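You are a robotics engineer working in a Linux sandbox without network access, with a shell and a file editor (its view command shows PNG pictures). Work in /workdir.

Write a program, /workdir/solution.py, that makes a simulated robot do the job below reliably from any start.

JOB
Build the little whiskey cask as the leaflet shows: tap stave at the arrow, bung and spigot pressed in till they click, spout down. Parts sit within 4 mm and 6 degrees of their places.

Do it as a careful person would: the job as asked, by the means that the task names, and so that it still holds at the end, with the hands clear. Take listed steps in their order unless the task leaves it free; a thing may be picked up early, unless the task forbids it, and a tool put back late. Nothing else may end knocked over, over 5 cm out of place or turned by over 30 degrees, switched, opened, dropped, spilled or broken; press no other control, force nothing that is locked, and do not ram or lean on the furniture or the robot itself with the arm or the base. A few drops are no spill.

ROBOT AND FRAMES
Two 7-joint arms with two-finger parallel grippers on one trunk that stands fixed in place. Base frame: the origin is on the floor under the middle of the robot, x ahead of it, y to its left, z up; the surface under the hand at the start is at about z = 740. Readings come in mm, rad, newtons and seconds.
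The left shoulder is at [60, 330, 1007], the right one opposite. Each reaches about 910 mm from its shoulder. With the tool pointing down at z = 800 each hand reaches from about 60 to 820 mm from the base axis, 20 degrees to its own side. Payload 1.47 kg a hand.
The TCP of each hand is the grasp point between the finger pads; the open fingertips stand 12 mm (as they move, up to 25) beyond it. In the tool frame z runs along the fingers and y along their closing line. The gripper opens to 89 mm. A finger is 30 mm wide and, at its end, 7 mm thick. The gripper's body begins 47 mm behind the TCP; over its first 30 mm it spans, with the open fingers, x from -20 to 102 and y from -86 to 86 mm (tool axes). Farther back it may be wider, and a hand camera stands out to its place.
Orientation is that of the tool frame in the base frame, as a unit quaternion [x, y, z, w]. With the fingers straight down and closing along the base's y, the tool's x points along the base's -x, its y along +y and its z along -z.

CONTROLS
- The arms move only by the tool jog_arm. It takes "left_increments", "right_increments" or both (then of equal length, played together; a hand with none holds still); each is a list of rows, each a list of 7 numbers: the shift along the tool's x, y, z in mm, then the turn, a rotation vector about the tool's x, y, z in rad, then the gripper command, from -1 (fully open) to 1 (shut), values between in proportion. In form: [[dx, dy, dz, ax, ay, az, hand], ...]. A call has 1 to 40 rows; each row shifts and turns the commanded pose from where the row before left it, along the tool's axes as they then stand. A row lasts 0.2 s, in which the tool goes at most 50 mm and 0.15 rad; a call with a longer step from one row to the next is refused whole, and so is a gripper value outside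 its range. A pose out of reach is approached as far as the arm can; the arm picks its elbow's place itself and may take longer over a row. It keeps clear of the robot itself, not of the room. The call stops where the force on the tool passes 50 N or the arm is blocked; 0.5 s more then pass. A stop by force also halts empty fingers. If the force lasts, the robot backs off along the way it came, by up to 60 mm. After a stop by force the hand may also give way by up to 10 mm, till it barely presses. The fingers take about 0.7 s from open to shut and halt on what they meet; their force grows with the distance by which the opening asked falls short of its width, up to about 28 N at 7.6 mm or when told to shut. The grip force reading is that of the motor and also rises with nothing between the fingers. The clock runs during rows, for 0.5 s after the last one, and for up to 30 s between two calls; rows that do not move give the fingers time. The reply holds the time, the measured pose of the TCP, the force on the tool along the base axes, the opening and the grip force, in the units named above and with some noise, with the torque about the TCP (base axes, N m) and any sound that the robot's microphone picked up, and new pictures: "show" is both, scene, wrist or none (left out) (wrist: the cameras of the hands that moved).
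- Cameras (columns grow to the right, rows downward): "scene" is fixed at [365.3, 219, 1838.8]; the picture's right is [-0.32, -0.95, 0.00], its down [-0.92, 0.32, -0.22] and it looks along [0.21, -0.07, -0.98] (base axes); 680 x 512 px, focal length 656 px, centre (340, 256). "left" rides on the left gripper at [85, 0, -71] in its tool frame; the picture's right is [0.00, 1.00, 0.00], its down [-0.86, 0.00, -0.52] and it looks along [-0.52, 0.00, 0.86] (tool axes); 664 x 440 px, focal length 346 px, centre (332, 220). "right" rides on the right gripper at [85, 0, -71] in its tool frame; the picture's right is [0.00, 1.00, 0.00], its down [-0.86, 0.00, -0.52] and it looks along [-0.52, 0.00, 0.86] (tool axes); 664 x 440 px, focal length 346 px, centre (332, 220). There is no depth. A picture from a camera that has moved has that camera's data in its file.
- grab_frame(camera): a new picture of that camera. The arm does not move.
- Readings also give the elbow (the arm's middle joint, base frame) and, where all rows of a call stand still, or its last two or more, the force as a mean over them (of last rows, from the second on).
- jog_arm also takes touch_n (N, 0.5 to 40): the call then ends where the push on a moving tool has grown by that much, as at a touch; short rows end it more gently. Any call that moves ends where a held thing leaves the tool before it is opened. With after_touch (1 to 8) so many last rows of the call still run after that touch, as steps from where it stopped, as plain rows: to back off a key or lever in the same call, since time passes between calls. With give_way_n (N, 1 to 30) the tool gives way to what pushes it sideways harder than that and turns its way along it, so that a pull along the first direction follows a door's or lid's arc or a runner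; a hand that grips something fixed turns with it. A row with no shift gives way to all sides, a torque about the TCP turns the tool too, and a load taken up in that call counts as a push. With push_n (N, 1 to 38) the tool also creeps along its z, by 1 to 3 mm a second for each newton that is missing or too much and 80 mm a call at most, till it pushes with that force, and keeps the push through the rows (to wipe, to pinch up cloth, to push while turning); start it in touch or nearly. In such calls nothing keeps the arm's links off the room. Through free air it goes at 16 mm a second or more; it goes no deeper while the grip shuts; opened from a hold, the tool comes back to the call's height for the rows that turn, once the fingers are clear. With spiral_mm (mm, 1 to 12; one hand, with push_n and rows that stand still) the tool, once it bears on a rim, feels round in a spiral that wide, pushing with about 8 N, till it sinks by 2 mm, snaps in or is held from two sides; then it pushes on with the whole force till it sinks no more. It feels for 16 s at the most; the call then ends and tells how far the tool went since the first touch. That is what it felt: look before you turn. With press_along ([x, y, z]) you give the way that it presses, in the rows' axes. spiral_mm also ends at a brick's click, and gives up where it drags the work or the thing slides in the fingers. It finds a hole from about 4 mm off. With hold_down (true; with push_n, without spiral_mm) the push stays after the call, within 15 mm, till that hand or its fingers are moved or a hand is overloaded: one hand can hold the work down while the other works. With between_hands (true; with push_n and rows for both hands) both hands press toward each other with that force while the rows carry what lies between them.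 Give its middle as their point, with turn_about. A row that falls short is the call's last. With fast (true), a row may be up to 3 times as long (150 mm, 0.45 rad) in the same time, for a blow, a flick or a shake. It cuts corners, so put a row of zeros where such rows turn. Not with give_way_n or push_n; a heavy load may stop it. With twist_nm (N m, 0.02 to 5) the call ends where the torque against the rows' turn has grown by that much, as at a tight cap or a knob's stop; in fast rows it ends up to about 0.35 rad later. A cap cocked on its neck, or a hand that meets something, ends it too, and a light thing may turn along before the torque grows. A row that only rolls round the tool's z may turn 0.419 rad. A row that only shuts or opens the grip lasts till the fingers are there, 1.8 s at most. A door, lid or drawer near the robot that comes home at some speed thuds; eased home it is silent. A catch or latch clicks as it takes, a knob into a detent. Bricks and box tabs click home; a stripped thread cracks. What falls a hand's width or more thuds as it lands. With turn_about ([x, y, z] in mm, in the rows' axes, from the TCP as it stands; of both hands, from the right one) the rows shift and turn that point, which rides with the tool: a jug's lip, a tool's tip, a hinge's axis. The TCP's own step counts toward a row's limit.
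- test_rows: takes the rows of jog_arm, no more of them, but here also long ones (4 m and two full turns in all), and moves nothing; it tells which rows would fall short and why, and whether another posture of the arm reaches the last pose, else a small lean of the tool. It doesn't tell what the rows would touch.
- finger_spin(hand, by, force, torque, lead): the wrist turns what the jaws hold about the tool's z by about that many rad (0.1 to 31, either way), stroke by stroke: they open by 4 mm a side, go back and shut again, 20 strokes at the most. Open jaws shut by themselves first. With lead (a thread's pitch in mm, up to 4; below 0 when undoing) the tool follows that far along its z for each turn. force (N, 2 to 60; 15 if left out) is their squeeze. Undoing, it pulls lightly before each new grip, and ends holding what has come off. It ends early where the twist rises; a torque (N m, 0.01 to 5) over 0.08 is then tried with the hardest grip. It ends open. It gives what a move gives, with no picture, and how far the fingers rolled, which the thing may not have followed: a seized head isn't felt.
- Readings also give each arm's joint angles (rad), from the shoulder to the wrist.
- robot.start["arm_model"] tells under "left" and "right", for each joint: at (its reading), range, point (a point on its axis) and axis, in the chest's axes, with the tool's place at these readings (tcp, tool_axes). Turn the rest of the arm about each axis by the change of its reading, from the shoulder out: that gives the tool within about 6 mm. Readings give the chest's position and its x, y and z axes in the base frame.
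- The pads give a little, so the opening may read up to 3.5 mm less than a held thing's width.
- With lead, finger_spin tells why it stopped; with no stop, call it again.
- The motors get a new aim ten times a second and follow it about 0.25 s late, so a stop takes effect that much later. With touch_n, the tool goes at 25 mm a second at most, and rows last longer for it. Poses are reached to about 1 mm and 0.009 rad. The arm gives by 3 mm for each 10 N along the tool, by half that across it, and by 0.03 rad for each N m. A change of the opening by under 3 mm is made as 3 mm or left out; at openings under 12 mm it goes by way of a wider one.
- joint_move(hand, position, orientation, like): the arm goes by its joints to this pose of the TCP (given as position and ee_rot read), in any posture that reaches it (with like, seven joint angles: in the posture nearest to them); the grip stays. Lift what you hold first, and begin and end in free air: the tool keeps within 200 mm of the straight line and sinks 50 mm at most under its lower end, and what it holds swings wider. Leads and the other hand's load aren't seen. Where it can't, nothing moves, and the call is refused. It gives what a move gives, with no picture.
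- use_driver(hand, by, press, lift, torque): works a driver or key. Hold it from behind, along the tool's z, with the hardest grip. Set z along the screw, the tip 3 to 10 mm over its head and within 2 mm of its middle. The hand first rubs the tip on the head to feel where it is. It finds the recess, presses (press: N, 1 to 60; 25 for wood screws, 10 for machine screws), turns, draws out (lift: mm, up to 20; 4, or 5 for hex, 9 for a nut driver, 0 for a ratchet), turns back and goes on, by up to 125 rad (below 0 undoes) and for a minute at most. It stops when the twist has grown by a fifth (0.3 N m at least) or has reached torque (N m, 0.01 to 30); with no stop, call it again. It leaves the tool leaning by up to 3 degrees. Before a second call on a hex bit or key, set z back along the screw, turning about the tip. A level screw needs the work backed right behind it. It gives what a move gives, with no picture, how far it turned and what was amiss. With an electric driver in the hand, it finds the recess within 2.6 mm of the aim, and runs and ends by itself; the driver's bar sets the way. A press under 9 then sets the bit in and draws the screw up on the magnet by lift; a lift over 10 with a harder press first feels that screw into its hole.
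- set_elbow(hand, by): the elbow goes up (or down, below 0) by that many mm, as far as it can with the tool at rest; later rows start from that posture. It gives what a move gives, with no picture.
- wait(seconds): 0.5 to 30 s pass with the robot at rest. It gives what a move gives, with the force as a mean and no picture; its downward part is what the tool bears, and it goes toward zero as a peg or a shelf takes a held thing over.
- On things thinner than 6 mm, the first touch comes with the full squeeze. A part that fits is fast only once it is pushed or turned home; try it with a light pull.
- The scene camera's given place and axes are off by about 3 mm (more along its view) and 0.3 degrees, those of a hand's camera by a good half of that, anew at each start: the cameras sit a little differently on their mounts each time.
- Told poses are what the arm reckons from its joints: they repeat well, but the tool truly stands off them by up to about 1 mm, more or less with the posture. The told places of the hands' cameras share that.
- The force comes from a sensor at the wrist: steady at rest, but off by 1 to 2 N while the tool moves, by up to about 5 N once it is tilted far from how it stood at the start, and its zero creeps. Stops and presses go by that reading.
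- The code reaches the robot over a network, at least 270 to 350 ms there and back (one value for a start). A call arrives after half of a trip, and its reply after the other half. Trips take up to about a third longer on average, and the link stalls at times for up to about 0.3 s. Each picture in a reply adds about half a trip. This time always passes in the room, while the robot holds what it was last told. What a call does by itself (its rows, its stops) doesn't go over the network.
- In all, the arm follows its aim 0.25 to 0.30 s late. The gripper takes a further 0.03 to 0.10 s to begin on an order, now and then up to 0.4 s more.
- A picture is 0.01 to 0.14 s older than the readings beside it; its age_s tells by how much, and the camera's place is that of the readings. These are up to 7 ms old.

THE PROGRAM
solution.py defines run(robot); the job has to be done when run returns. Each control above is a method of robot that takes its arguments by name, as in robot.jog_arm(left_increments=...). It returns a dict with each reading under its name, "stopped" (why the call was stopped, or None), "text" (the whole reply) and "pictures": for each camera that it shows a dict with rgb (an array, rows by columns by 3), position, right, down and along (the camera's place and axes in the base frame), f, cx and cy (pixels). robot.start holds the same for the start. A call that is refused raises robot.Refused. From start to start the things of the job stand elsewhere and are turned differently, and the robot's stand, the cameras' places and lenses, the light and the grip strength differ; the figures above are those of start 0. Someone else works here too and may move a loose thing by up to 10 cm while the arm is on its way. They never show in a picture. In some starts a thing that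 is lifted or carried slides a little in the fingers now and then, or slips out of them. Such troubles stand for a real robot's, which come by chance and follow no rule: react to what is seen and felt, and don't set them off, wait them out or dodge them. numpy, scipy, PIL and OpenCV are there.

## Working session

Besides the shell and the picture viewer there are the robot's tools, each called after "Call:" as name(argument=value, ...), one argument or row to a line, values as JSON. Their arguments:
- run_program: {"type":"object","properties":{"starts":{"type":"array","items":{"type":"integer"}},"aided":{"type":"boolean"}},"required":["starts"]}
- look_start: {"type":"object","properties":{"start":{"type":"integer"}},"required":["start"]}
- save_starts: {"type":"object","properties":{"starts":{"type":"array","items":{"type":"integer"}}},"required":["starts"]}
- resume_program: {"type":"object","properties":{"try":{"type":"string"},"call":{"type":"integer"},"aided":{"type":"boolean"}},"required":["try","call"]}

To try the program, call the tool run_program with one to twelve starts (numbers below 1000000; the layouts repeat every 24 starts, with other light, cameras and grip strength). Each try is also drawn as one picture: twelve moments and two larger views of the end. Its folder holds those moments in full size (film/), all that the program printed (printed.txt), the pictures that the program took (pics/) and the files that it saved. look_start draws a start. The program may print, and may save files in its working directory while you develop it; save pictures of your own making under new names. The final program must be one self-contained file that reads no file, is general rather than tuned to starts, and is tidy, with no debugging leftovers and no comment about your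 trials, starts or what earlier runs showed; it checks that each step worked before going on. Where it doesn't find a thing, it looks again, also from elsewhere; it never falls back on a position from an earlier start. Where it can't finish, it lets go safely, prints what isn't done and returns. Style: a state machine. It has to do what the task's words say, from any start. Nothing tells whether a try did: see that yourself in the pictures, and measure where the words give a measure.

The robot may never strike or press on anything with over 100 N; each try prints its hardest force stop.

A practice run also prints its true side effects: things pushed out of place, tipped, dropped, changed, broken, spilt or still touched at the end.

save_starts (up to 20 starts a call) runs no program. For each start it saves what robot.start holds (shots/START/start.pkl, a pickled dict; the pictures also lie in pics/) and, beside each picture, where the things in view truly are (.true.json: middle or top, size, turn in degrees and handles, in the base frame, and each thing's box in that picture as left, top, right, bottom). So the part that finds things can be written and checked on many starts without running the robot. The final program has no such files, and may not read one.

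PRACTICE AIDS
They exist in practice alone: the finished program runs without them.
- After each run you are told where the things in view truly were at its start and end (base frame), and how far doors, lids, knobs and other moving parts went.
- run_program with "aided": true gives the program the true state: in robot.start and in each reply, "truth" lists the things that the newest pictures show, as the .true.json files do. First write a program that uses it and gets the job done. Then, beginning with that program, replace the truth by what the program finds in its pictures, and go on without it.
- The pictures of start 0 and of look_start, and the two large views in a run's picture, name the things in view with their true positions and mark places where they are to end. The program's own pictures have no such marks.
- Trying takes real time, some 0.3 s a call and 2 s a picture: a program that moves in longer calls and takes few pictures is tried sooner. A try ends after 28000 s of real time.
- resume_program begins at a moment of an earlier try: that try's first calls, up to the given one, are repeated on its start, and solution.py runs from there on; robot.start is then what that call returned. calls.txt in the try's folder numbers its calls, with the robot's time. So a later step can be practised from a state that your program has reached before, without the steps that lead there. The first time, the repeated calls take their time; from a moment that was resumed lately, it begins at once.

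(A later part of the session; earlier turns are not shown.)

```bash
cd /workdir; cat src/60_grasp.py
```

```text
# ---------------------------------------------------------------- ways to take hold of a thing

TIP_GAP = 1.2
FAIR = 20.0  # grasps that cost more are a last resort
RUN_UP = 6.0  # between the fingertips and a thing that they are to push
SPAN = 62.0  # between two fingertips that press on a thing to slide it


class Grasp:
    """A way to hold a thing: the tool's pose in the thing's frame, the width it closes to, and what speaks against it.

    From a final grasp the thing can go into its place; from any other it has to be set down and taken anew.
    """

    def __init__(self, t, width, cost, final):
        self.pose, self.width, self.cost, self.final = t, width, cost, final
        self.opening = self.posture = self.above = self.poses = None


class Slide:
    """A way to slide a lying thing to a goal pose: pushed from behind, or pressed under two fingertips."""

    def __init__(self, shift, goal, cost, posture, above, poses, opening, pushed):
        self.shift, self.goal, self.cost, self.posture, self.above = shift, goal, cost, posture, above
        self.poses, self.opening, self.pushed = poses, opening, pushed


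def pinch(point, across, way, width, cost=0.0, final=False):
    """The two grasps that close along across and reach along way with their fingertips to the point."""
    for sign in (1, -1):
        t = pose(point, frame(way, np.cross(sign * np.asarray(across, float), way)))
        yield Grasp(backed(t, fingertip(width)), width, cost, final)


def leaning(corner, ahead, lean, width, cost, final):
    """Grasps from above that lean in a level direction, given by the fingertips' lower corner."""
    edge = np.cos(lean) * ahead + np.sin(lean) * Z
    return pinch(corner + 15.6 * edge * (1 if lean >= 0 else -1), np.cross(Z, ahead), np.sin(lean) * ahead - np.cos(lean) * Z,
                 width, cost, final)


def spun(grasps, count):
    return [Grasp(turn(2, 2 * np.pi * k / count) @ g.pose, g.width, g.cost, g.final) for g in grasps for k in range(count)]


def stave_grasps(aside):
    """By the faces of its top, so far aside of its middle, to set it in; by its edges or faces to move it."""
    grasps = [g for depth in (27, 21) for g in pinch((aside, -2.7, 62.5 - depth), Y, -Z, 11.6, (27 - depth) / 8, True)]
    for lean in rad([10, 30, 45, 60, 75, 90, 110, 130, 150]):
        for face, height in itertools.product((1, -1), (-44, -30, -18, -10, -3, 4, 11, 18, 25, 32, 40)):
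            way = face * np.sin(lean) * Y - np.cos(lean) * Z
            cost = 1.5 + abs(height) / 80 + 0.8 * np.sin(lean) ** 4
            for grasp in pinch((0, 2, height) + way * (12 / max(np.sin(lean), 0.5)), X, way, 44.0 - abs(height) / 14, cost):
                rolls = (0, -0.12, 0.12, -0.24, 0.24) if np.sin(lean) > 0.8 else (0,)
                grasps += [Grasp(turn(2, roll) @ grasp.pose, grasp.width, cost + 10 * abs(roll), False) for roll in rolls]
    for face, height, depth in itertools.product((1, -1), (-44, -30), (0, -3, -6, -9, -12)):  # shallow, to lay down one that is upside down
        way = face * np.sin(2.25) * Y - np.cos(2.25) * Z
        grasps += pinch((0, 2, height) + way * depth, X, way, 44.0 - abs(height) / 14, 3 - depth / 6)
    for lean, height in itertools.product(rad([-130, -80, -50, -25, 0, 25, 50, 80, 130]), (46, 16, -3, -40)):
        way = np.sin(lean) * X - np.cos(lean) * Z
        grasps += pinch((0, -2, height) + way * 10, Y, way, 15.0 - abs(height) / 14, 1.8)
    return grasps


def hoop_grasps(radius):
    """By the wall."""
    return spun([g for lean in rad([0, -8, 8, -15, 15]) for g in
                 leaning(np.array([radius - 2.2, 15.6 * np.cos(lean) * (-1 if lean >= 0 else 1), 2.6 - 5 * abs(lean)]),
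                         Y, lean, 4.4, 8 * abs(lean), True)], 16)


def head_grasps():
    """By the knob; or, to turn it over, by the plug on its underside."""
    grasps = [g for lean in rad([0, 12, 24, 36, 48]) for g in
              leaning(np.array([0, -max(2.3, 15.6 - 26 * lean), 15.6]), Y, lean, 31.8, 1.5 * lean, True)]
    for lean in rad([38, 50, 62]):
        grasps += [Grasp(turn(0, np.pi) @ g.pose, g.width, g.cost, False) for g in leaning(-6.7 * Z, Y, lean, 81.5, 2, False)]
    return spun(grasps, 12)


def bung_grasps():
    """By the cap, the fingers clear of the shank, to set it in; else across its middle or by its ends."""
    grasps = []
    for lean in rad([0, 15, 30, 45, 60, 75]):
        grasps += leaning(np.array([0, -max(4, 15.6 - 22 * lean), 1.5 - 6 * lean]), Y, lean, 23.4, 1.2 * lean, True)
    for lean in rad([45, 70, 90, 110, 135, 160, 180]):
        way = np.sin(lean) * Y - np.cos(lean) * Z
        grasps += pinch(6.5 * Z + 9 * way, X, way, 23.4, 1.5)
    for aside in (-10, 10):
        grasps += pinch((0, 9, 6.5 + aside), X, Y, 23.4, 2)
    for aside in (0, -8, 8, -13, 13):
        grasps += pinch((aside, 8, 0.5), Z, Y, 29, 1.8 + abs(aside) / 10)
    return spun(grasps, 24)


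def spigot_grasps():
    """By the sides of its body, clear of the shank, to set it in; else by its sides or its ends."""
    grasps = []
    for lean, back in itertools.product(rad([0, 8, 16, 24, 32]), (0, 6, 12)):
        corner = np.array([-3 - back - 31.2 * np.cos(lean), 0, -6.4])
        grasps += leaning(corner, X, lean, 15.6, back / 10 + lean, True)
    for lean in rad(np.arange(0, 360, 22.5)):
        ways = np.sin(lean) * X - np.cos(lean) * Z, np.sin(lean) * Y - np.cos(lean) * Z
        grasps += pinch(-13.5 * X + 6 * ways[0], Y, ways[0], 15.6, 1.5)
        grasps += pinch(-4.8 * X + 6 * ways[1], X, ways[1], 44.4, 2.5)
    return grasps


@functools.cache
def grasps_of(kind, aside=0.0):
    makers = {"stave": lambda: stave_grasps(aside), "hoop": lambda: hoop_grasps(kind.box[1, 0]),
              "head": head_grasps, "bung": bung_grasps, "spigot": spigot_grasps}
    return makers[kind.family]()


def squared(kind, t):
    """A tool's pose in a round thing's frame, spun so that it closes along the thing's x."""
    return turn(2, -bearing(t[:3, 1])) @ t if kind.round else t


def bite(kind, grasp):
    """The grasp centred on what lies between its pads, with the poorness of that hold added to its cost; or None."""
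    points, tip = apply(inv(grasp.pose), kind.skin), fingertip(grasp.width)
    points = points[(np.abs(points[:, 0]) < 16.5) & (np.abs(points[:, 1]) < grasp.width / 2 + 7)
                    & (points[:, 2] < tip + 0.7) & (points[:, 2] > tip - 39)]
    sure = points[(np.abs(points[:, 0]) < 14.5) & (points[:, 2] < tip - 2.2)]
    if len(sure) < 10:
        return None
    low, high = sure[:, 1].min(), sure[:, 1].max()
    give = 1.5 if kind.family == "hoop" else 0.45
    patches = [sure[np.abs(sure[:, 1] - side) < give][:, ::2] for side in (low, high)]
    spread = min(norm(np.ptp(patch, axis=0)) for patch in patches)
    depth = min(tip - patch[:, 1].min() for patch in patches)
    askew = norm(np.maximum(0, np.maximum(patches[0].min(0) - patches[1].max(0), patches[1].min(0) - patches[0].max(0))))
    snag = np.ptp(points[:, 1]) - (high - low)  # by how much wider it is just at the pads' edges
    if snag > 3 or askew > 2 + (grasp.width > 30) * grasp.width * abs(grasp.pose[1, 1]) * (kind.family == "stave") or not -7 < high - low - grasp.width < 3:
        return None
    cost = grasp.cost + 6 / (spread + 2) + 0.2 * max(0, 7 - depth) + max(0, snag - give)
    cost += FAIR * (kind.family == "stave" and grasp.width > 30 and high - low < grasp.width - 4)  # only on the slopes of its edges
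    return Grasp(grasp.pose @ pose(Y * (low + high) / 2), high - low, cost, grasp.final)


def fitted_in(thing, grasp, room):
    """The grasp drawn back as far as the fingers need, with the widest opening that has room; or None."""
    best, steepness = None, max(0.4, -(thing.pose @ grasp.pose)[2, 2])
    for play in (16, 9, 5):
        g, opening = grasp.pose, min(WIDE, grasp.width + play)
        for _ in range(5):
            gap = room.fingers(thing.pose @ g, opening, grasp.width - 2)
            if gap > TIP_GAP - 0.1:
                break
            g = backed(g, max((TIP_GAP - gap) / steepness, 1.5 * (gap < 0.5)))
        held = bite(thing.kind, Grasp(g, grasp.width, grasp.cost + 0.15 * grasp.final * apart(g, grasp.pose)[0], grasp.final))
        if held is None:
            continue
        tool, held.opening = thing.pose @ held.pose, min(WIDE, held.width + play)
        beside = min(room.fingers(backed(tool, by), held.opening) for by in (3, 20, 45))
        if room.fingers(tool, held.opening, held.width - 2) > 0.6 and beside > 0.8:
            held.cost += 2.5 / min(beside, 3.5) + 4 / play
            if best is None or held.cost < best.cost:
                best = held
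            if beside > 3:
                break
    return best


def way_out(thing, room, tool, width):
    """The first shift by which the thing comes free of its neighbours: upward, or else out from under them; or None."""
    near = apply(inv(thing.pose), room.patch(thing.middle, thing.kind.size / 2 + 50, fine=True).T)
    low, high = thing.kind.box + (2.0 if thing.kind.size < 100 else 4.0) * np.array([[1], [-1]])
    if thing.kind.family == "stave":
        high[1] = 0.5

    def inside(points):
        within = (points > low) & (points < high)
        if thing.kind.family == "hoop":
            return within[..., 2] & (np.abs(norm(points[..., :2]) - thing.kind.box[1, 0] - 1) < 2)
        return within.all(-1)

    def passes(shifts):
        return inside(near - (shifts @ thing.pose[:3, :3])[:, None]).any(0).sum() < 3

    near = near[~inside(near) & (norm(near) < thing.kind.size / 2 + 55)]
    steps, ways = np.arange(3, 40, 3)[:, None], [Z, -tool[:3, 2], thing.pose[:3, 2] * np.sign(thing.pose[2, 2])]
    for way in ways[::-1] if thing.tilt < 0.3 else ways:
        if way[2] > 0.4 and passes(steps * way):
            return 25 * way
    for length, angle in itertools.product((24, 48), np.arange(8) * np.pi / 4):
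        shift = length * heading(bearing(-thing.pose[:3, 0]) + angle) + Z
        if (passes(np.r_[steps / 39 * shift, shift + 2 * steps * Z])
                and all(room.fingers(t, width) > 0.5 for t in line(tool, shifted(tool, shift), 8))):
            return shift
    return None


def with_moves(arm, thing, grasp, room):
    """Adds the moves in and out to a fitted grasp; gives whether the arm can make them."""
    tool, kind = thing.pose @ grasp.pose, thing.kind
    gap = min(room.body(backed(tool, by), grasp.opening) for by in (0, 35, 70))
    own = min(box_distance(body_boxes(grasp.width), grasp.pose, kind.dots.T, 5) - 3,
              box_distance(finger_boxes(grasp.opening), grasp.pose, kind.skin.T, 2))
    shift = way_out(thing, room, tool, grasp.width) if gap > 1.5 and own > 0.3 else None
    if shift is None:
        return False
    grasp.above, free = backed(tool, 75), shifted(tool, shift)
    inward = unit((arm.chain.shoulder - tool[:3, 3]) * (1, 1, 0))
    for rise, back in ((50, 0), (50, 15), (90, 0), (90, 30), (130, 0), (130, 40), (50, 0)):
        grasp.poses = [tool, free, shifted(free, rise * Z + back * inward)]
        if room.load(grasp.poses[2], Thing(kind, inv(grasp.pose))) > 20 and arm.chain.slack(grasp.poses[2]) > 8:
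            break
    gap = min(gap, *(room.body(t, grasp.width) for t in line(tool, grasp.poses[2], 35)))
    grasp.posture, cost = arm.posture(room, grasp.above, grasp.poses) if gap > 1.5 else (None, np.inf)
    grasp.cost += cost + 4 / np.clip(gap, 1.5, 12) - 0.33
    return grasp.posture is not None


def best_grasp(arm, thing, grasps, room, finish, ceiling=np.inf):
    """The cheapest grasp that the arm can take, counting what finish says it costs to go on from it; or None."""
    tools = thing.pose @ np.array([grasp.pose for grasp in grasps])
    possible = (tools[:, 2, 2] < -0.25) & (arm.chain.slack(tools @ pose(-3 * Z)) > 0)
    queue = [(grasps[k].cost + 1.2 + arm.shuns(tools[k]), k, 0, grasps[k]) for k in np.flatnonzero(possible)]
    heapq.heapify(queue)
    while queue and queue[0][0] < ceiling:
        _, k, stage, grasp = heapq.heappop(queue)
        if stage == 0:
            grasp = fitted_in(thing, grasp, room) if room.body(backed(tools[k], 12), grasp.width + 5, 5) > 0 else None
            if grasp is None:
                continue
            grasp.cost += arm.shuns(tools[k])
        elif stage == 1:
            if not with_moves(arm, thing, grasp, room):
                continue
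        elif stage == 2:
            grasp.cost += finish(grasp)
        else:
            return grasp
        heapq.heappush(queue, (grasp.cost, k, stage + 1, grasp))
    return None


def propped_by(thing, others):
    """Whether the thing would stay as it is with only the bench and these others to rest on."""
    skin = thing.skin[::2]
    touching = skin[:, 2] < TABLE + 2.5
    for other in others:
        if norm(other.middle - thing.middle) < (other.kind.size + thing.kind.size) / 2:
            touching |= other.kind.tree.query(apply(inv(other.pose), skin), distance_upper_bound=2.8)[0] < 2.8
    toward = (skin[touching] - thing.middle)[:, :2] @ ring(1, 0, 12)[:, :2].T
    return touching.any() and toward.max(0).min() > -1.5


# ---------------------------------------------------------------- sliding a thing to where it can be taken

def slid(thing, angle, shift, share=1.0):
    """The motion that turns a thing about its upright middle and shifts it."""
    return pose(thing.middle + share * shift) @ turn(2, share * angle) @ pose(-thing.middle)


def press_points(thing, shift):
    """Pairs of points on top of a lying thing for two fingertips, with a cost for each pair."""
    if thing.kind.family == "stave":
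        across = unit(np.cross(thing.pose[:3, 2], Z))
        pairs = [(apply(thing.pose, np.outer((middle - SPAN / 2, middle + SPAN / 2), Z)) - 7 * across * (across @ unit(shift)),
                  abs(middle) / 25) for middle in (0, -22, 22)]
    else:
        radius = thing.kind.box[1, 0] - (1.2 if thing.kind.family == "hoop" else 10)
        pairs = [(thing.middle + radius * heading(angle + np.arcsin(SPAN / 2 / radius) * np.array([-1, 1])), 0)
                 for angle in np.arange(8) * np.pi / 4]
    skin = thing.skin
    for points, cost in pairs:
        points[:, 2] = [skin[norm((skin - point)[:, :2]) < 3, 2].max(initial=0) for point in points]
        if abs(points[0, 2] - points[1, 2]) < 0.4 * SPAN and points[:, 2].min() > TABLE:
            yield points, cost


def drag_moves(arm, thing, angle, shift, room):
    """The handiest Slide that turns and shifts the thing so under two fingertips, or None."""
    count = int(max(norm(shift) / 3, abs(angle) / 0.055)) + 1
    motions = np.array([slid(thing, angle, shift, k / count) for k in range(count + 1)])
    options, best = [], None
    for (a, b), cost in press_points(thing, shift):
        along = unit(b - a)
        aside = unit(np.cross(along, Z))
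        for lean, sign in itertools.product(rad([-52, -36, -20, 20, 36, 52]), (1, -1)):
            way = np.sin(lean) * aside + np.cos(lean) * np.cross(along, aside)
            r = frame(way, np.cross(sign * along, way))
            tool = pose((a + b) / 2, r) @ pose((15.5 * np.sign(r[2, 0]), 0, -fingertip(SPAN - 7)))
            options.append((cost + abs(abs(lean) - 0.5) + arm.shuns(tool), motions @ tool))
    for cost, poses in sorted(options, key=lambda option: option[0]):
        if (best is None or cost < best.cost) and arm.chain.slack(poses).min() > 4:
            some = list(poses[np.unique(np.linspace(0, count, 5).astype(int))])
            above, away = (shifted(backed(t, 45), 35 * Z) for t in (poses[0], poses[-1]))
            if all(room.fingers(t, SPAN - 7) > 2 and room.body(t, SPAN - 7) > 6 for t in [above, *some, away]):
                q, extra = arm.posture(room, above, some + [away])
                if q is not None and (best is None or cost + extra < best.cost):
                    best = Slide(shift, motions[-1] @ thing.pose, cost + extra, q, above, [*poses, away], SPAN - 7, False)
    return best if best and best.cost < 6 else None


@functools.cache
def finger_ends(opening):
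    points = surface_points(box_quads(finger_boxes(opening)), 2.0)
    return points[points[:, 2] > fingertip(opening) - 32]


def push_poses(thing, shift, room):
    """Tool poses with the fingertips RUN_UP behind the end or edge of a thing, with their cost and opening."""
    way, under = unit(shift), thing.middle * (1, 1, 0)
    axes = np.c_[way, np.cross(Z, way), Z]
    skin = (thing.skin - under) @ axes
    back = skin[skin[:, 0] < skin[:, 0].min() + 3]
    leans = rad([0, -18, 18, -34, 34, -48, 48])
    stances = [(lean, turn(1, lean), opening) for lean in leans for opening in ((45.0,) if np.ptp(skin[:, 1]) > 80 else (0.0, 14.0))]
    stances += [(lean, turn(0, lean) @ turn(2, np.pi / 2), 0.0) for lean in leans]
    for (lean, stance, opening), half in itertools.product(stances, QUARTERS[::2]):
        r = (stance @ turn(0, np.pi) @ half)[:3, :3]
        tips = finger_ends(opening) @ r.T
        for floor in (TABLE, TABLE + 6):
            height = floor + 2.2 - tips[:, 2].min()
            level = tips[(tips[:, 2] + height > back[:, 2].min() - 3) & (tips[:, 2] + height < back[:, 2].max() + 1)]
            front = level[level[:, 0] > level[:, 0].max(initial=-np.inf) - 2]
            if len(front) and np.ptp(front[:, 1]) > 9:
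                place = (back[:, 0].min() - RUN_UP - front[:, 0].max(), -(front[:, 1].min() + front[:, 1].max()) / 2, height)
                tool = pose(under + axes @ place, axes @ r)
                if all(room.fingers(t, opening) > 1.5 for t in [tool, *line(tool, shifted(tool, shift + RUN_UP * way), 15)]):
                    yield abs(lean) + 20 / np.ptp(front[:, 1]), tool, opening
                    break


def push_moves(arm, thing, shift, room):
    """The handiest Slide that pushes a thing so far along or across itself, or None."""
    best = None
    for cost, start, opening in sorted(push_poses(thing, shift, room), key=lambda option: option[0]):
        cost, end = cost + arm.shuns(start), shifted(start, shift + RUN_UP * unit(shift))
        above, away = (shifted(backed(t, 25), 45 * Z) for t in (start, shifted(end, -RUN_UP * unit(shift))))
        poses = [start, end, away]
        if (best is None or cost < best.cost) and arm.chain.slack(np.array([above, *poses])).min() > 4:
            own = min(box_distance(finger_boxes(opening), inv(thing.pose) @ t, thing.kind.skin.T, 3) for t in line(above, start, 8))
            if own > 1 and all(room.body(t, opening) > 6 for t in [above, *line(start, end, 30), *poses]):
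                q, extra = arm.posture(room, above, poses)
                if q is not None and (best is None or cost + extra < best.cost):
                    best = Slide(shift, shifted(thing.pose, shift), cost + extra, q, above, poses, opening, True)
    return best if best and best.cost < 8 else None


def detours(arm, thing, room):
    """For shifts of a lying thing in steps of 10 mm: how far it has to go on from there, round the things, to be well within reach."""
    shifts = grid(*[np.arange(-300, 301, 10)] * 2, [0]).reshape(61, 61, 3)
    footprint = thinned(thing.dots * (1, 1, 0), 12) + (TABLE + 3) * Z
    blocked = (room.buried(footprint + shifts[:, :, None]) > 0).sum(2) > 2
    lengths = 3 * np.maximum(0, norm((thing.middle + shifts - arm.chain.shoulder)[..., :2]) - 650) + 3e3 * blocked
    for _ in range(90):
        lengths = np.minimum(lengths, cv2.erode(lengths, np.ones((3, 3), np.uint8)) + 10 + 60 * blocked)
    return lengths


def slides_of(arm, thing, grasps, room):
    """The slides that nothing bars: the cost of the grasp that each promises, its gain, its effort, and its turn, shift and manner.

    A slide gains by bringing the thing on toward the arm, and by getting it clear of other parts.
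    """
    stave, small = thing.kind.family == "stave", thing.kind.size < 100
    dots = apply(thing.pose, thing.kind.dots * (0.85 if stave else 1, 1, 1))  # a stave's edges may brush past things
    fixtures = Room([other for other in room.things if not other.kind.loose], room.points, room.balls)
    parts = cKDTree(np.concatenate([[-Z]] + [other.dots for other in room.things if other.kind.loose]))
    lengths, leeway = detours(arm, thing, fixtures), {r: max(2.5, r.buried(dots).max() + 1) for r in (room, fixtures)}
    tips = np.array([apply(g.pose, grid((-12, 12), (-g.width / 2 - 8, g.width / 2 + 8), [fingertip(g.width) - 7])) for g in grasps])
    held, costs = np.array([g.pose for g in grasps]), np.array([g.cost for g in grasps])

    def plight(points, shift):
        return lengths[tuple(np.round(shift[:2] / 10).astype(int) + 30)] + 6 * np.clip(25 - parts.query(points[::4])[0].min(), 0, 20)

    # Pressed fingertips draw a thing only over the bare bench, and turn it for certain only where it rocks under both.
    on_bench = fixtures.buried(thing.middle * (1, 1, 0) + (TABLE + 3) * Z) < 0
    turning = 1 if stave and thing.pose[2, 1] < 0 else 5
    ways = ring(1, 0, 12) @ about(2, bearing(thing.pose[:3, 0 if thing.kind.family == "spigot" else 2])).T
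    moves = [(0, length * way, True) for length in (14, 35, 70, 110) for way in ways[::3] if stave or small]
    moves += [(angle, shift, False) for angle in rad([0, -30, 30, -55, 55] if stave else [0]) if on_bench and not small
              for shift in [np.zeros(3)] + [length * way for length in (14, 35, 70, 110) for way in ways]]
    for angle, shift, pushed in moves:
        path = np.array([apply(slid(thing, angle, shift, share), dots) for share in np.linspace(0.1, 1, 10)])
        if (angle or shift.any()) and all(((r.buried(path) > most).sum(1) <= 2).all() for r, most in leeway.items()):
            goal = slid(thing, angle, shift) @ thing.pose
            tools = goal @ held
            fine = (arm.chain.slack(tools) > 12) & (tools[:, 2, 2] < -0.55) & (room.buried(apply(goal, tips)).max(1) < 0)
            promise = costs[fine].min() + 6 / np.sqrt(fine.sum()) if fine.any() else np.inf
            effort = turning * abs(angle) + norm(shift) / 70 + 2 * (not pushed)
            yield promise, plight(dots, 0 * shift) - plight(path[-1], shift), effort, (angle, shift, pushed)


def best_slide(arm, thing, grasps, room, plan, least):
    """A slide after which plan finds a grasp; failing that, one of some length that gains at least so much; or None."""
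    def feasible(ranked):
        for _, (angle, shift, pushed) in sorted(ranked, key=lambda option: option[0])[:70]:
            slide = push_moves(arm, thing, shift, room) if pushed else drag_moves(arm, thing, angle, shift, room)
            yield from [slide] if slide else []

    options = list(slides_of(arm, thing, grasps, room))
    for slide in itertools.islice(feasible((promise + effort, move) for promise, _, effort, move in options if promise < np.inf), 12):
        if plan(Thing(thing.kind, slide.goal)) is not None:
            return slide
    return next(feasible((effort - gain / 10, move) for _, gain, effort, move in options if gain > least and norm(move[1]) > 30), None)
```

```bash
cd /workdir; cat src/70_bench.py
```

```text
# ---------------------------------------------------------------- what is known of the bench

# Camera places and the points that they look at, to see all of the bench from two sides at least.
SURVEY = {"right": [((400, -250), (440, -210)), ((580, -280), (600, -230)), ((720, -200), (770, -180)),
                    ((620, -40), (660, -60)), ((430, -50), (460, -80))],
          "left": [((390, 170), (440, 190)), ((570, 130), (590, 170)), ((740, 180), (770, 200)),
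                   ((770, 450), (800, 430)), ((570, 490), (590, 430)), ((390, 460), (450, 410))]}
BENCH_LOW, BENCH_HIGH = np.array([240, -460, TABLE]), np.array([1020, 680, TABLE])
PARTS = {"head": 1, "iron hoop": 1, "copper hoop": 1, "brass hoop": 1, "spigot": 1, "bung": 1, "oak stave": 8}

# The leaflet's steps, and each part's place in the stand's frame.
STEPS = ["tap stave"] + ["oak stave"] * 7 + ["iron hoop", "copper hoop", "brass hoop", "head", "bung", "spigot"]
IRON_STEP, HEAD_STEP, BUNG_STEP, SPIGOT_STEP = 8, 11, 12, 13
PLACES = [turn(2, (k - 2) * np.pi / 4) @ pose((0, APOTHEM + 9.1, GROOVE_FLOOR + 62.5)) for k in range(8)]
PLACES += [pose((GROOVE_FLOOR + height) * Z) for height in (69.3, 89.8, 111, 117, 145.3)] + [pose((62.6, 0, 67.2), HALF_TURN)]
STAVE_TOPS, HEAD_TOP = GROOVE_FLOOR + 125, 28.3
CASK = Shape(*(apply(place, stave_rings()) for place in PLACES[:8]))
NEARBY = (1, 1, 1, 0.015, 0.015, 0.015)
GLARE = 0.55  # the share of a known thing's colour that glare may wash out


def sheet(rings, spacing=12.0):
    return surface_points(Shape(rings, spacing=1e3).quads, spacing)


class Bench:
    """The things on the bench, and the looking that keeps that knowledge fresh."""

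    def __init__(self, robot):
        reading = dict(robot.start)
        self.left, self.right = Arm(robot, "left", reading), Arm(robot, "right", reading)
        self.left.other, self.right.other = self.right, self.left
        self.fixed = {}  # stand, rack, holder and leaflet by name
        self.loose = []
        self.built = {}  # the parts of the cask by their steps
        # Until the bench has been seen, all the room that things could take up is out of bounds.
        self.bounds = sheet([block((200, 1100), (-650, 750), [TABLE])[0], block((200, 1100), (-650, 750), [885])[0]])
        self.bounds = np.r_[self.bounds, sheet([block((780, 1100), (-650, 750), [TABLE])[0], block((930, 1100), (-650, 750), [1010])[0]])]
        self.side = 0.0  # how far to the right the job's things reach
        self.strays = np.zeros((0, 3))  # oak that no stave accounts for
        self.troubles = 0  # since the last part went in

    @property
    def things(self):
        return [*self.fixed.values(), *self.loose, *self.built.values()]

    @property
    def stand(self):
        return self.fixed["stand"].pose

    def place(self, step):
        return self.stand @ PLACES[step]

    def misplaced(self, step, thing):
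        """How far a part is from a step's place, in mm and rad."""
        place = self.place(step)
        if thing.kind.round:
            place = pose(place[:3, 3], frame(place[:3, 2], thing.pose[:3, 0]))
        return np.array(apart(thing.pose, place))

    def all_of(self, name):
        return [thing for thing in self.loose if name in (thing.kind.name, thing.kind.family)]

    def room(self, arm, without=(), extra=(), alone=False, bounded=True):
        """What the arm has to keep clear of: things, bounds, the trunk and, unless alone, the other arm."""
        points, things = [self.bounds[:len(self.bounds) * bounded], self.strays], [*self.things, *extra]
        centres, radii = grid([-20], [0], np.arange(700, 1150, 80)), np.full(6, 150)
        if not alone:
            other = arm.other
            points.append(apply(other.tool, surface_points(box_quads(other.boxes()), 7)))
            things += [other.load] if other.held else []
            more = other.chain.balls(other.q)
            centres, radii = np.r_[centres, more[0]], np.r_[radii, more[1] + 10]
        return Room([thing for thing in things if thing not in without], np.concatenate(points), (centres, radii))

    def screens(self, *shown):
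        """The surfaces that may hide those things: all others, and what the hands hold."""
        return quads_of([thing for thing in self.things if thing not in shown] + [arm.load for arm in (self.left, self.right) if arm.held])

    # ------------------------------------------------------------ getting about

    def berth(self, arm):
        """A posture out of the other arm's way, high over the arm's own side of the bench; None if it is there, or there is none."""
        if abs(arm.tool[1, 3]) > 380 and arm.tool[2, 3] > 980:
            return None
        return arm.posture(self.room(arm), pose((420, 430 * np.sign(arm.chain.shoulder[1]), 1030), frame(0.3 * X - Z, X)), near=0)[0]

    def bring(self, arm, q):
        """To a posture; where no way is clear, the other arm goes aside first."""
        if not arm.travel(self.room(arm), q):
            berth = None if arm.other.busy else self.berth(arm.other)
            if berth is None or not arm.other.travel(self.room(arm.other), berth) or not arm.travel(self.room(arm), q):
                raise Trouble(f"no clear way for the {arm.side} arm")

    def park(self, arm):
        berth = self.berth(arm)
        if berth is not None:
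            self.bring(arm, berth)

    def go(self, arm, q, onward=()):
        """To a posture; the other arm makes way for that and for the onward tool poses, if it can."""
        postures = [q]
        for t in [step for a, b in zip([arm.chain.tool(q), *onward], onward) for step in line(a, b)]:
            postures += [posture for posture in [arm.chain.follow(postures[-1], t)] if posture is not None]
        if not arm.other.busy and arm.crowded(postures + list(np.linspace(arm.q, q, 6)[1:])):
            self.park(arm.other)
        self.bring(arm, q)

    def look(self, arm, target, eyes, without=()):
        """A view of the target from the handiest of the eyes, or None where there is none."""
        q = arm.viewpoint(self.room(arm), self.room(arm, without, alone=True, bounded=False), np.asarray(target, float), eyes)
        if q is None:
            return None
        self.bring(arm, q)
        if not arm.held and arm.width < WIDE - 4:
            arm.grip(WIDE)
        return arm.snap()

    def side_view(self, arm, thing, away_from=()):
        """A close view of a thing from a side that differs from those of the given eyes."""
        eyes = []
        for angle, (rise, distance) in itertools.product(np.arange(8) * np.pi / 4, ((1.15, 215), (0.85, 230), (1.05, 290))):
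            way = np.cos(rise) * heading(angle) + np.sin(rise) * Z
            likeness = max((way @ unit(eye - thing.middle) for eye in away_from), default=0)
            eyes.append((thing.middle + way * distance, 8 * max(0, likeness - 0.7) + (distance - 215) / 100))
        return self.look(arm, thing.middle, eyes, [thing])

    def close_views(self, arm, thing, views=()):
        """The views, and two more of the thing from other sides."""
        views = list(views)
        for _ in range(2):
            views += [v for v in [self.side_view(arm, thing, [v.eye for v in views])] if v]
        return views

    # ------------------------------------------------------------ surveying

    def sweep(self, arm, shift):
        self.park(arm.other)
        views = []
        for place, aim in SURVEY[arm.side]:
            eye = np.r_[np.add(place, shift), 1110]
            inward = unit((arm.chain.shoulder - eye) * (1, 1, 0))
            views.append(self.look(arm, np.r_[aim, TABLE], [(eye + inward * by, by / 30) for by in (0, 25, 50, 90)], self.things))
        return [v for v in views if v]

    def search(self, name, views, most=1, least=0.5, height=135):
        """Only the hoops and the head are looked for as far right as the neighbouring kit."""
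        low = BENCH_LOW if KINDS[name].family in ("hoop", "head") else np.maximum(BENCH_LOW, (0, -250, 0))
        return find(KINDS[name], views, low, BENCH_HIGH + height * Z, self.things, most, least)

    def forget_moved(self, views):
        """Drops from its lists what the views no longer show in its place."""
        if "stand" in self.fixed:
            stand = self.fixed["stand"]
            seen = refined(stand.kind, stand.pose, views, self.screens(stand))
            if seen.score < 0.3:
                seen = self.find_stand(views) or seen
            if seen.score > 0.2 and np.dot(apart(seen.pose, stand.pose), (1, 60)) > 2.5:
                self.move_stand(seen.pose)
        self.fixed = {name: thing for name, thing in self.fixed.items() if name == "stand" or self.recheck(thing, views)}
        self.loose = [thing for thing in self.loose if self.recheck(thing, views, 0.5)]
        for step in sorted(self.built, reverse=True):
            if step < BUNG_STEP and not self.recheck(self.built[step], views, 0.3):
                del self.built[step]
            elif step >= IRON_STEP:
                break  # what went in before is held fast by this part

    def find_stand(self, views):
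        """The stand, turned so that its x axis points to the arrow's yellow label; or None."""
        label = grid((72, 78, 84), (-13, 13), [11])
        for stand in find(KINDS["stand"], views, BENCH_LOW, BENCH_HIGH + 45 * Z, (), 2, 0.22):
            screens = quads_of(self.loose)
            shares = [colour_share(LABEL, apply(stand.pose @ quarter, label), views, screens) for quarter in QUARTERS]
            if np.argmax(shares) == 0 and shares[0] > 0.2:
                return stand
        return None

    def find_fixed(self, views):
        stand = None if "stand" in self.fixed else self.find_stand(views)
        self.fixed.update({"stand": stand} if stand else {})
        for name, height in (("rack", 10), ("holder", 8), ("leaflet", 135)):
            if name not in self.fixed:
                self.fixed.update({name: thing for thing in self.search(name, views, least=0.22, height=height)})

    def find_loose(self, views):
        """Looks for the parts that are neither built in nor known; gives the names of those still missing."""
        missing, tall = [], 135 + 55 * bool(self.built)
        for name, count in PARTS.items():
            kind = KINDS[name]
            count -= sum(thing.kind is kind or thing.kind.family == kind.family == "stave" for thing in self.things)
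            if count > 0:
                least, height = (0.5, tall) if kind.family == "stave" else (0.38, tall if self.built else 60)
                found = self.search(name, views, count, least, height)
                self.loose += found
                missing += [name] * (count - len(found))
        if not any(thing.kind.name == "tap stave" for thing in self.things):
            self.tell_tap_stave(views)
        hull = Hull(KINDS["oak stave"], views, BENCH_LOW, BENCH_HIGH + tall * Z, self.things) if "oak stave" in missing else None
        self.strays = np.zeros((0, 3)) if hull is None else hull.solid_points()
        return missing

    def find_built(self, views, missing):
        """Counts as built in what stands in its place; a stave is hard to find between its neighbours, so it is looked for right there."""
        for step in [step for step in range(len(STEPS)) if step not in self.built]:
            name, place = STEPS[step], self.place(step)
            near = [thing for thing in self.all_of(name) if norm((thing.pose - place)[:3, 3]) < 25]
            found = list(near)
            if step < IRON_STEP and (near or step == self.due and name in missing):
                seated = refined(KINDS[name], place, views, self.screens(*near), NEARBY)
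                found += [seated] if seated.score > max([0.42] + [thing.score - 0.08 for thing in near]) else []
            for thing in found:
                if (self.misplaced(step, thing) < (10 if step >= BUNG_STEP else 4, 0.1)).all():
                    self.built[step], self.loose = thing, [other for other in self.loose if other not in near]
                    self.strays = self.strays[norm(self.strays - thing.middle) > 70]

    def search_cask(self, names, views):
        """Looks closely all round the cask for parts that lie on, in or against it."""
        middle, views = self.stand[:3, 3] + 70 * Z, list(views)
        for arm, angles in ((self.right, (-2.7, -1.6, -0.7)), (self.left, (2.7, 1.6, 0.7))):
            self.park(arm.other)
            for angle in angles:
                eyes = [(middle + 270 * (np.cos(rise) * heading(angle + by) + np.sin(rise) * Z), rise + abs(by))
                        for rise in (0.75, 1.0, 1.2) for by in (0, 0.4 * np.sign(angle))]
                views += [v for v in [self.look(arm, middle, eyes, self.things)] if v]
        for name in names:
            self.loose += find(KINDS[name], views, middle - (135, 135, 70), middle + (135, 135, 135), self.things, 1, 0.45, True)

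    def tell_tap_stave(self, views):
        """The tap stave is the one with brass where the boss would be."""
        shares = []
        for stave in self.all_of("stave"):
            points = apply(stave.pose @ BOSS, ring(8.8, 0.5, 10))
            facing = [v for v in views if unit(apply(inv(stave.pose @ BOSS), v.eye))[2] > 0.2]
            uv = [v.project(points[~v.hidden(points, self.screens(stave))]) for v in facing]
            seen = sum(sample(v.open, u).sum() for v, u in zip(facing, uv))
            brass = sum(sample(v.open - v.misfit(BOSS_BRASS), u).sum() for v, u in zip(facing, uv))
            shares.append((brass / (seen + 3), stave))
        share, stave = max(shares, key=lambda pair: pair[0], default=(0, None))
        if share > 0.3:
            stave.kind = KINDS["tap stave"]

    def set_bounds(self):
        """The wall behind the leaflet, the leaflet's props, and the neighbouring kit to the right of the parts."""
        leaflet = self.fixed["leaflet"].pose
        foot, wall = leaflet[0, 3] - 100, leaflet[0, 3] + 105
        side = self.side = min(self.side, *(thing.dots[:, 1].min() - 32 for thing in self.things))
        self.bounds = np.concatenate([
            apply(leaflet, sheet([block((-94, 96), (-210, 210), [0])[0], block((55, 60), (-210, 210), [260])[0]], 7)),
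            grid([wall], np.arange(-650, 750, 12), np.arange(TABLE, 1350, 12)),
            sheet(block((500, wall), (side - 350, side), (TABLE, 862))),
            sheet([block((foot, wall), (side - 450, side - 60), [TABLE])[0], block((foot + 150, wall), (side - 450, side - 60), [1005])[0]])])

    def set_up_camera(self, arm, views):
        """Calibrates the hand's camera on the stand, seen with the hand turned three ways; gives the stand's pose."""
        self.park(arm.other)
        stand, room = self.fixed["stand"], self.room(arm)
        out = (stand.pose[:3, 3] - arm.chain.shoulder) * (1, 1, 0)
        middle = stand.pose[:3, 3] - unit(out) * max(0, norm(out) - 650)
        views = list(views)
        for angle in (-1.6, 0, 1.6):
            for height in (150, 190, 230):
                q, _ = arm.posture(room, pose(middle + height * Z, frame(-Z, heading(bearing(out) + angle))))
                if q is not None and room.whole(arm.chain, q, WIDE, None) > 15:
                    self.bring(arm, q)
                    views.append(arm.snap())
                    break
        t, arm.mount, _ = calibrate(STAND, stand.pose, views, arm.mount, self.screens(stand), tool=inv(arm.camera))
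        return t

    # ------------------------------------------------------------ keeping track

    def refit(self, thing, views, least=0.45):
        """Moves a thing to where the views show it, if they bear it out nearby; the last view has to agree."""
        screens = self.screens(thing)
        new = (settled if thing in self.loose else refined)(thing.kind, thing.pose, views, screens, tint=GLARE)
        if thing.kind.family == "stave" and apart(new.pose, thing.pose)[1] > 2:
            # The other way round, it has to fit as well as it did before, or else much better than it does as it was.
            kept = refined(thing.kind, thing.pose, views, screens, tint=GLARE)
            new = kept if kept.score > new.score - np.clip(thing.score - new.score, 0, 0.12) else new
        shown = views[-1].shown_edges(thing.kind.shape, new.pose, screens)
        agreed = views[-1].agreement(thing.kind.shape, new.pose, shown) + 5 > 0.7 * least * shown[1].sum()
        if new.score > least and agreed:
            thing.pose, thing.score = new.pose, new.score
        return new.score > least and agreed

    def recheck(self, thing, views, least=0.22):
        """Whether the views leave a thing where it was; its pose follows what they show of a small shift."""
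        screens, core = self.screens(thing), thing.core
        shown = sum(sample(v.open, v.project(core[~v.hidden(core, screens)])).sum() for v in views) / len(core)
        if shown < 0.9:
            return True
        new = refined(thing.kind, thing.pose, views, screens, np.minimum(NEARBY, thing.kind.slack).tolist(), tint=GLARE / 2)
        if new.score > max(0.45, 0.8 * thing.score) and thing not in self.built.values():
            thing.pose = new.pose
        return new.score > least

    def move_stand(self, t):
        motion = t @ inv(self.stand)
        for thing in (self.fixed["stand"], *self.built.values()):
            thing.pose = motion @ thing.pose

    def watch(self, arm, sure=False):
        """Has the arm's camera watch the stand from its own side, and follows the stand if that has shifted."""
        stand, sign, posted = self.fixed["stand"], np.sign(arm.chain.shoulder[1]), arm.post is not None
        eyes = [(stand.pose[:3, 3] + heading(sign * angle) * out + 0.58 * out * Z, abs(angle - 1.95) + (out - 345) / 60)
                for angle in (1.95, 1.7, 2.2, 1.45) for out in (345, 420)]
        view = arm.snap() if posted else self.look(arm, stand.pose[:3, 3] + (-45, -20 * sign, 120), eyes, self.things)
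        if view is None:
            raise Trouble(f"the {arm.side} camera has no place to watch from")
        screens = self.screens(stand)
        seen = refined(stand.kind, stand.pose, [view], screens)
        if seen.score < 0.2:
            raise Trouble("the stand isn't where it was")
        if np.dot(apart(seen.pose, stand.pose), (1, 60)) > (1.5 if posted else 4) and not sure:
            # One slanting view can't tell a shift for certain.
            views = self.close_views(arm, stand, [view])
            seen = max((refined(stand.kind, t, views, screens) for t in (stand.pose, seen.pose)), key=lambda thing: thing.score)
            if np.dot(apart(seen.pose, stand.pose), (1, 60)) > 1.5:
                self.move_stand(seen.pose)
            return self.watch(arm, True)
        if not posted:
            arm.post = calibrate(STAND, stand.pose, [view], arm.mount, screens, PINNED)[1]

    def check_load(self, arm, views):
        """Measures how the held thing sits between the fingers."""
        arm.check_hold()
        kind, tool = arm.held.kind, arm.tool
        screens, pads = quads_of(self.things), pose(Z * (fingertip(arm.width) - 12))
        best = refined(kind, arm.load.pose, views, screens, IN_HAND, tool[:3, :3], GLARE)
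        proof = 0 if self.troubles % 2 else min(0.57, best.score + 0.16)  # of a slip; less is asked once something went wrong
        for angle, slide in itertools.product((0, 0.1, -0.1, 0.22, -0.22, 0.4, -0.4), (0, 5, 11, 18)):
            if best.score < 0.62 and (angle or slide) and slide < kind.size / 5:
                t = shifted(tool @ pads @ turn(1, angle) @ inv(pads) @ arm.held.pose, -slide * Z)
                thing = refined(kind, t, views, screens, IN_HAND, tool[:3, :3], GLARE)
                best = thing if thing.score > max(best.score + 0.03, proof) else best
        if best.score < 0.28:
            raise Trouble(f"the {kind.name} can't be made out in the hand")
        arm.held = Thing(kind, inv(tool) @ best.pose, best.score)
```

```bash
cd /workdir; cat src/75_plan.py
```

```text
# ---------------------------------------------------------------- deciding what to take, how, and where to put it

# How a thing may be set down to be taken anew: its turn about x, and what speaks against that.
# Stood aslant on its rim, a head lies down with its knob up, and a bung on its side.
STANCES = {"stave": [(0, 0), (np.pi / 2, 4), (-np.pi / 2, 4)], "bung": [(np.pi / 2, 2), (-np.pi / 2, 2), (2.0, 4), (-2.0, 4)],
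           "hoop": [(0, 3)], "head": [(0, 3), (1.3, 7), (-1.3, 7)]}
SPINS = [turn(2, k * np.pi / 6) for k in range(12)]
# Where the spigot can be set with its spout in a hole: in the holder's ring, or at either end of a socket of the rack.
SEATS = {"holder": [pose((0, -28, 29.6)) @ spin @ pose(19.4 * X) for spin in SPINS],
         "rack": [pose((x, y, 29)) @ spin @ pose(30.7 * X) for x, y in SOCKETS for spin in SPINS[3::6]]}
TIPPED = pose((8.4, 0, -13)) @ turn(1, 0.96)  # from such a seat in a socket, its shank sinks in


class Planner(Bench):
    """Plans on what is known of the bench, and moves nothing."""

    @property
    def due(self):
        """The leaflet's first step that is still to do, or None."""
        return next((step for step in range(len(STEPS)) if step not in self.built), None)

    def usual_arm(self, kind):
        return self.right if kind.family in ("hoop", "head") else self.left

    def ways_in(self, step, tool):
        """The ways into a step's place with the tool so on the part: a cost, and the part's poses from free air on."""
        place, family = self.place(step), KINDS[STEPS[step]].family
        if family == "stave":
            # Leaning in on the way down, about its foot, it takes less of the arm's reach.
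            low, foot = place @ pose((0, 7, 22)), pose(-62.5 * Z)
            return [(2 * lean, [low @ pose((0, 55 * lean, 128)) @ foot @ turn(0, lean) @ inv(foot), low, place]) for lean in (0, 0.14, 0.28)]
        if family == "spigot":
            return [(0, [place @ pose(start) for start in ((-45, 0, 25), (-24, 0, 0), (0, 0, 0))])]
        # The fingertips have to stay above the staves, or the head's knob.
        tips = apply(tool, grid((-15.6, 15.6), (-9, 9), [fingertip(10)]))[:, 2].min()
        floor = STAVE_TOPS - PLACES[step][2, 3] if family == "hoop" else 0
        end = shifted(place, max(0, floor + 1.5 - tips) * Z)
        return [(0, [shifted(end @ spin, 35 * Z), end @ spin]) for spin in SPINS]

    def free_spots(self, arm, thing):
        """Places on the bench near the arm that will need the thing, with their cost and the room round them."""
        points = thinned(np.concatenate([self.strays] + [other.dots for other in self.things if other is not thing]), 7)
        usual = self.usual_arm(thing.kind)
        home = np.array([410, np.sign(usual.chain.shoulder[1]) * (270 if arm is usual else 90)])
        places = grid(np.arange(340, 620, 20), np.arange(-380, 540, 20))
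        gaps = np.minimum(cKDTree(points[:, :2]).query(places)[0], norm(places - self.stand[:2, 3]) - 90)
        tall = points[points[:, 2] > TABLE + 55, :2]
        wide = np.minimum(gaps, cKDTree(tall).query(places)[0] - 45) if len(tall) else gaps
        costs = norm(places - home) / 200 + 25 / np.clip(wide, 1, 90) + 1e3 * (wide < 36)
        spots = []
        for k in np.argsort(costs):
            if costs[k] < 3 and len(spots) < 6 and all(norm(places[k] - place) > 55 for place, _, _ in spots):
                spots.append((places[k], costs[k], gaps[k]))
        return spots

    def at_rest(self, kind, t):
        """How a thing comes to lie that is let go at a pose."""
        racked = "rack" in self.fixed and np.abs(apply(inv(self.fixed["rack"].pose), t[:3, 3])[:2]).max() < 110
        return Thing(kind, t @ TIPPED if kind.family == "spigot" and racked else t)

    def seats(self, spigot):
        """Some free seats from which the spigot can be taken to its place."""
        arm, seats = self.usual_arm(spigot.kind), []
        every = [base.pose @ seat for name, base in self.fixed.items() for seat in SEATS.get(name, [])]
        for seat in sorted(every, key=lambda t: -min(arm.chain.slack(t @ turn(0, np.pi)), 120) - norm((t - self.stand)[:2, 3]) / 3):
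            free = all(norm(other.dots - seat[:3, 3]).min() > 45 for other in self.loose if other is not spigot)
            if free and len(seats) < 5 and sum(apart(seat, other)[1] < 0.7 for other in seats) < 2:
                room = self.room(arm, [spigot], alone=True)
                seats += [seat] * bool(self.grasp_for(arm, self.at_rest(spigot.kind, seat), room, True, [], 7))
        return seats

    def ways_down(self, arm, thing):
        """The same for setting a thing down where it can be taken anew."""
        if thing.kind.family == "spigot":
            return [(2, [shifted(seat, 45 * Z), seat]) for seat in self.seats(thing)]
        ways = []
        for (place, cost, gap), (angle, extra) in itertools.product(self.free_spots(arm, thing), STANCES[thing.kind.family]):
            corners = apply(turn(0, angle), thing.kind.shape.corners)
            if gap > norm(corners[:, :2]).max() + 10 and not (angle and thing.laid):
                goals = [pose(np.r_[place, TABLE - corners[:, 2].min()]) @ spin @ turn(0, angle) for spin in SPINS]
                ways += [(cost + extra, [shifted(goal, 45 * Z), goal]) for goal in goals]
        return ways

    def best_way(self, arm, room, tool, width, ways):
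        """The cheapest of the ways that the arm can go with the tool so on its load: cost, first posture and poses."""
        best = np.inf, None, None
        for extra, poses in sorted(ways, key=lambda way: way[0]):
            tools = [t @ tool for t in poses] + [backed(poses[-1] @ tool, 50)]
            if extra + 0.3 < best[0] and tools[-1][2, 2] < -0.2 and arm.chain.slack(np.array(tools)).min() > 2:
                gap = min(room.body(t, width + 12, 14) for t in tools)
                if gap > 2 and room.fingers(tools[-2], width + 12, width, 1) > -1.5:
                    q, cost = arm.posture(room, tools[0], tools[1:], near=0.05)
                    best = min(best, (cost + extra + 4 / gap - 0.33, q, poses), key=lambda option: option[0])
        return best

    def at_hand(self, thing):
        """Whether setting the thing down anew could bring nothing."""
        arm = self.usual_arm(thing.kind)
        upright = thing.tilt < 0.06 and abs(thing.skin[:, 2].min() - TABLE) < 3
        return upright and norm((thing.middle - arm.chain.shoulder)[:2]) < 520 and norm((thing.middle - self.stand[:3, 3])[:2]) > 140

    def grasp_for(self, arm, thing, room, due, down, ceiling):
        """The best grasp to put a thing in its place, if it is due, or else to set it down by one of those ways."""
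        step, kind = self.due, thing.kind
        aside = -2.0 if kind.family == "stave" and (step - 1) % 8 in self.built and (step + 1) % 8 not in self.built else 0.0

        def finish(grasp):
            tool, cost = squared(kind, grasp.pose), np.inf
            if grasp.final and due:
                cost = self.best_way(arm, room, tool, grasp.width, self.ways_in(step, tool))[0]
            grasp.final = cost < np.inf
            return cost if grasp.final else self.best_way(arm, room, tool, grasp.width, down)[0]

        return best_grasp(arm, thing, [g for g in grasps_of(kind, aside) if down or g.final and due], room, finish, ceiling)

    def plan_any_grasp(self, arm, thing, due, ceiling=np.inf):
        return self.plan_grasp(arm, thing, due, ceiling)

    def plan_grasp(self, arm, thing, due, ceiling=FAIR):
        down = [] if self.at_hand(thing) else self.ways_down(arm, thing)
        return self.grasp_for(arm, thing, self.room(arm, [thing], alone=True), due, down, ceiling)

    def plan_poke(self, arm, targets):
        """How best to push the shut fingertips on one of the targets (cost, point, direction).

        Gives the posture 30 mm short of it, the tool's pose at it, and the direction; or None.
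        """
        room, options = self.room(arm, alone=not arm.other.busy), []
        for (extra, point, way), lean, spin, roll in itertools.product(targets, rad([0, 14, 28, 42, 56, 72, 86]), SPINS, SPINS[::3]):
            r = frame(way, Z + 0.01 * X) @ (spin @ turn(1, lean) @ roll)[:3, :3]
            tool = pose(point, r) @ pose(-np.sign((way @ r).round(2)) * (14.6, 6, fingertip(0)))
            start = shifted(tool, -30 * way)
            if (lean or spin is SPINS[0] or spin is SPINS[1]) and r[2, 2] < -0.3 and arm.chain.slack(start) > 0:
                gap = min(room.body(t, 0) for t in (tool, start))
                if gap > 6 and room.fingers(shifted(tool, -7 * way), 0) > 3:
                    q, cost = arm.posture(room, start, [shifted(tool, 15 * way)], near=0.05)
                    options += [] if q is None else [(cost + extra + 3 * lean + 20 / gap + arm.shuns(tool), q, tool, way)]
        for _, q, tool, way in sorted(options, key=lambda option: option[0])[:12]:
            if not arm.other.busy or arm.route(room, q) is not None:
                return q, tool, way
        return None

    def plan_hold(self, arm):
        """A poke that holds the cask down by its bung or head, or else stands behind it as a stop."""
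        targets = [(0, apply(self.built[BUNG_STEP].pose, 15 * Z), -Z)]
        targets += [(1.5, point, -Z) for point in apply(self.place(HEAD_STEP), ring(40, 14, 8))]
        return self.plan_poke(arm, targets + [(5, apply(self.place(IRON_STEP), (-60.5, 0, 6)), self.stand[:3, 0])])

    def plan_any_slide(self, arm, thing, due, rival=None):
        return self.plan_slide(arm, thing, due, rival, -np.inf)

    def plan_slide(self, arm, thing, due, rival=None, gain=25.0):
        """The best slide toward where the thing can be taken, unless another thing has one already."""
        def grasp_after(moved):
            kept, thing.pose = thing.pose, moved.pose
            grasp = self.plan_grasp(arm, thing, due)
            thing.pose = kept
            return grasp

        lying = abs(thing.pose[2, 2]) < 0.4 if thing.kind.family == "stave" else thing.tilt < 0.3
        if not (lying or thing.kind.size < 100) or rival is not None:
            return None
        return best_slide(arm, thing, grasps_of(thing.kind), self.room(arm, [thing], alone=True), grasp_after, gain)

    def hemmed_in(self):
        """The loose things that could no longer be taken once the cask stands."""
        cask = [Thing(KINDS[STEPS[step]], self.place(step)) for step in range(8)]
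        return [thing for thing in self.loose if thing.kind.name != "tap stave" and thing.kind.family != "spigot"
                and norm((thing.middle - self.stand[:3, 3])[:2]) < 230
                and not any(best_grasp(arm, thing, grasps_of(thing.kind), self.room(arm, [thing], cask, alone=True), lambda grasp: 0, 9)
                            for arm in (self.usual_arm(thing.kind), self.usual_arm(thing.kind).other))]

    def candidates(self):
        """Rounds of (planner, thing, whether it is due) to try in turn, till one of a round has a plan."""
        wanted, staves = self.all_of(STEPS[self.due]), self.all_of("stave")
        leaning = [stave for stave in staves if not propped_by(stave, self.fixed.values())
                   and propped_by(stave, [t for t in self.things if t is not stave])]
        leaners = {stave: [other for other in leaning if other is not stave and norm(other.middle - stave.middle) < 130
                           and not propped_by(other, [t for t in self.things if t not in (stave, other)])] for stave in staves}
        free = [thing for thing in wanted if not leaners.get(thing)]
        upon = [other for thing in wanted for other in leaners.get(thing, []) if other not in wanted]
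        near = [other for other in self.loose if other not in wanted and any(norm(other.middle - t.middle) < 150 for t in wanted)]
        rounds = [(self.plan_grasp, self.hemmed_in() if not self.built else []), (self.plan_grasp, free), (self.plan_grasp, upon),
                  (self.plan_grasp, [thing for thing in wanted if thing not in free]), (self.plan_slide, wanted),
                  (self.plan_grasp, near), (self.plan_any_grasp, wanted), (self.plan_slide, near), (self.plan_any_grasp, near),
                  (self.plan_any_slide, wanted)]
        return [[(planner, thing, thing in wanted) for thing in things] for planner, things in rounds]

    def next_move(self):
        """The arm, the thing, its planner and the plan for what comes next; or None."""
        for options in self.candidates():
            for usual in (True, False):
                best = None
                for planner, thing, due in sorted(options, key=lambda option: option[1].tilt):
                    arm = self.usual_arm(thing.kind) if usual else self.usual_arm(thing.kind).other
                    plan = functools.partial(planner, arm, thing, due)
                    action = plan(best[3].cost) if best else plan()
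                    best = (arm, thing, plan, action) if action else best
                if best:
                    return best
        return None
```

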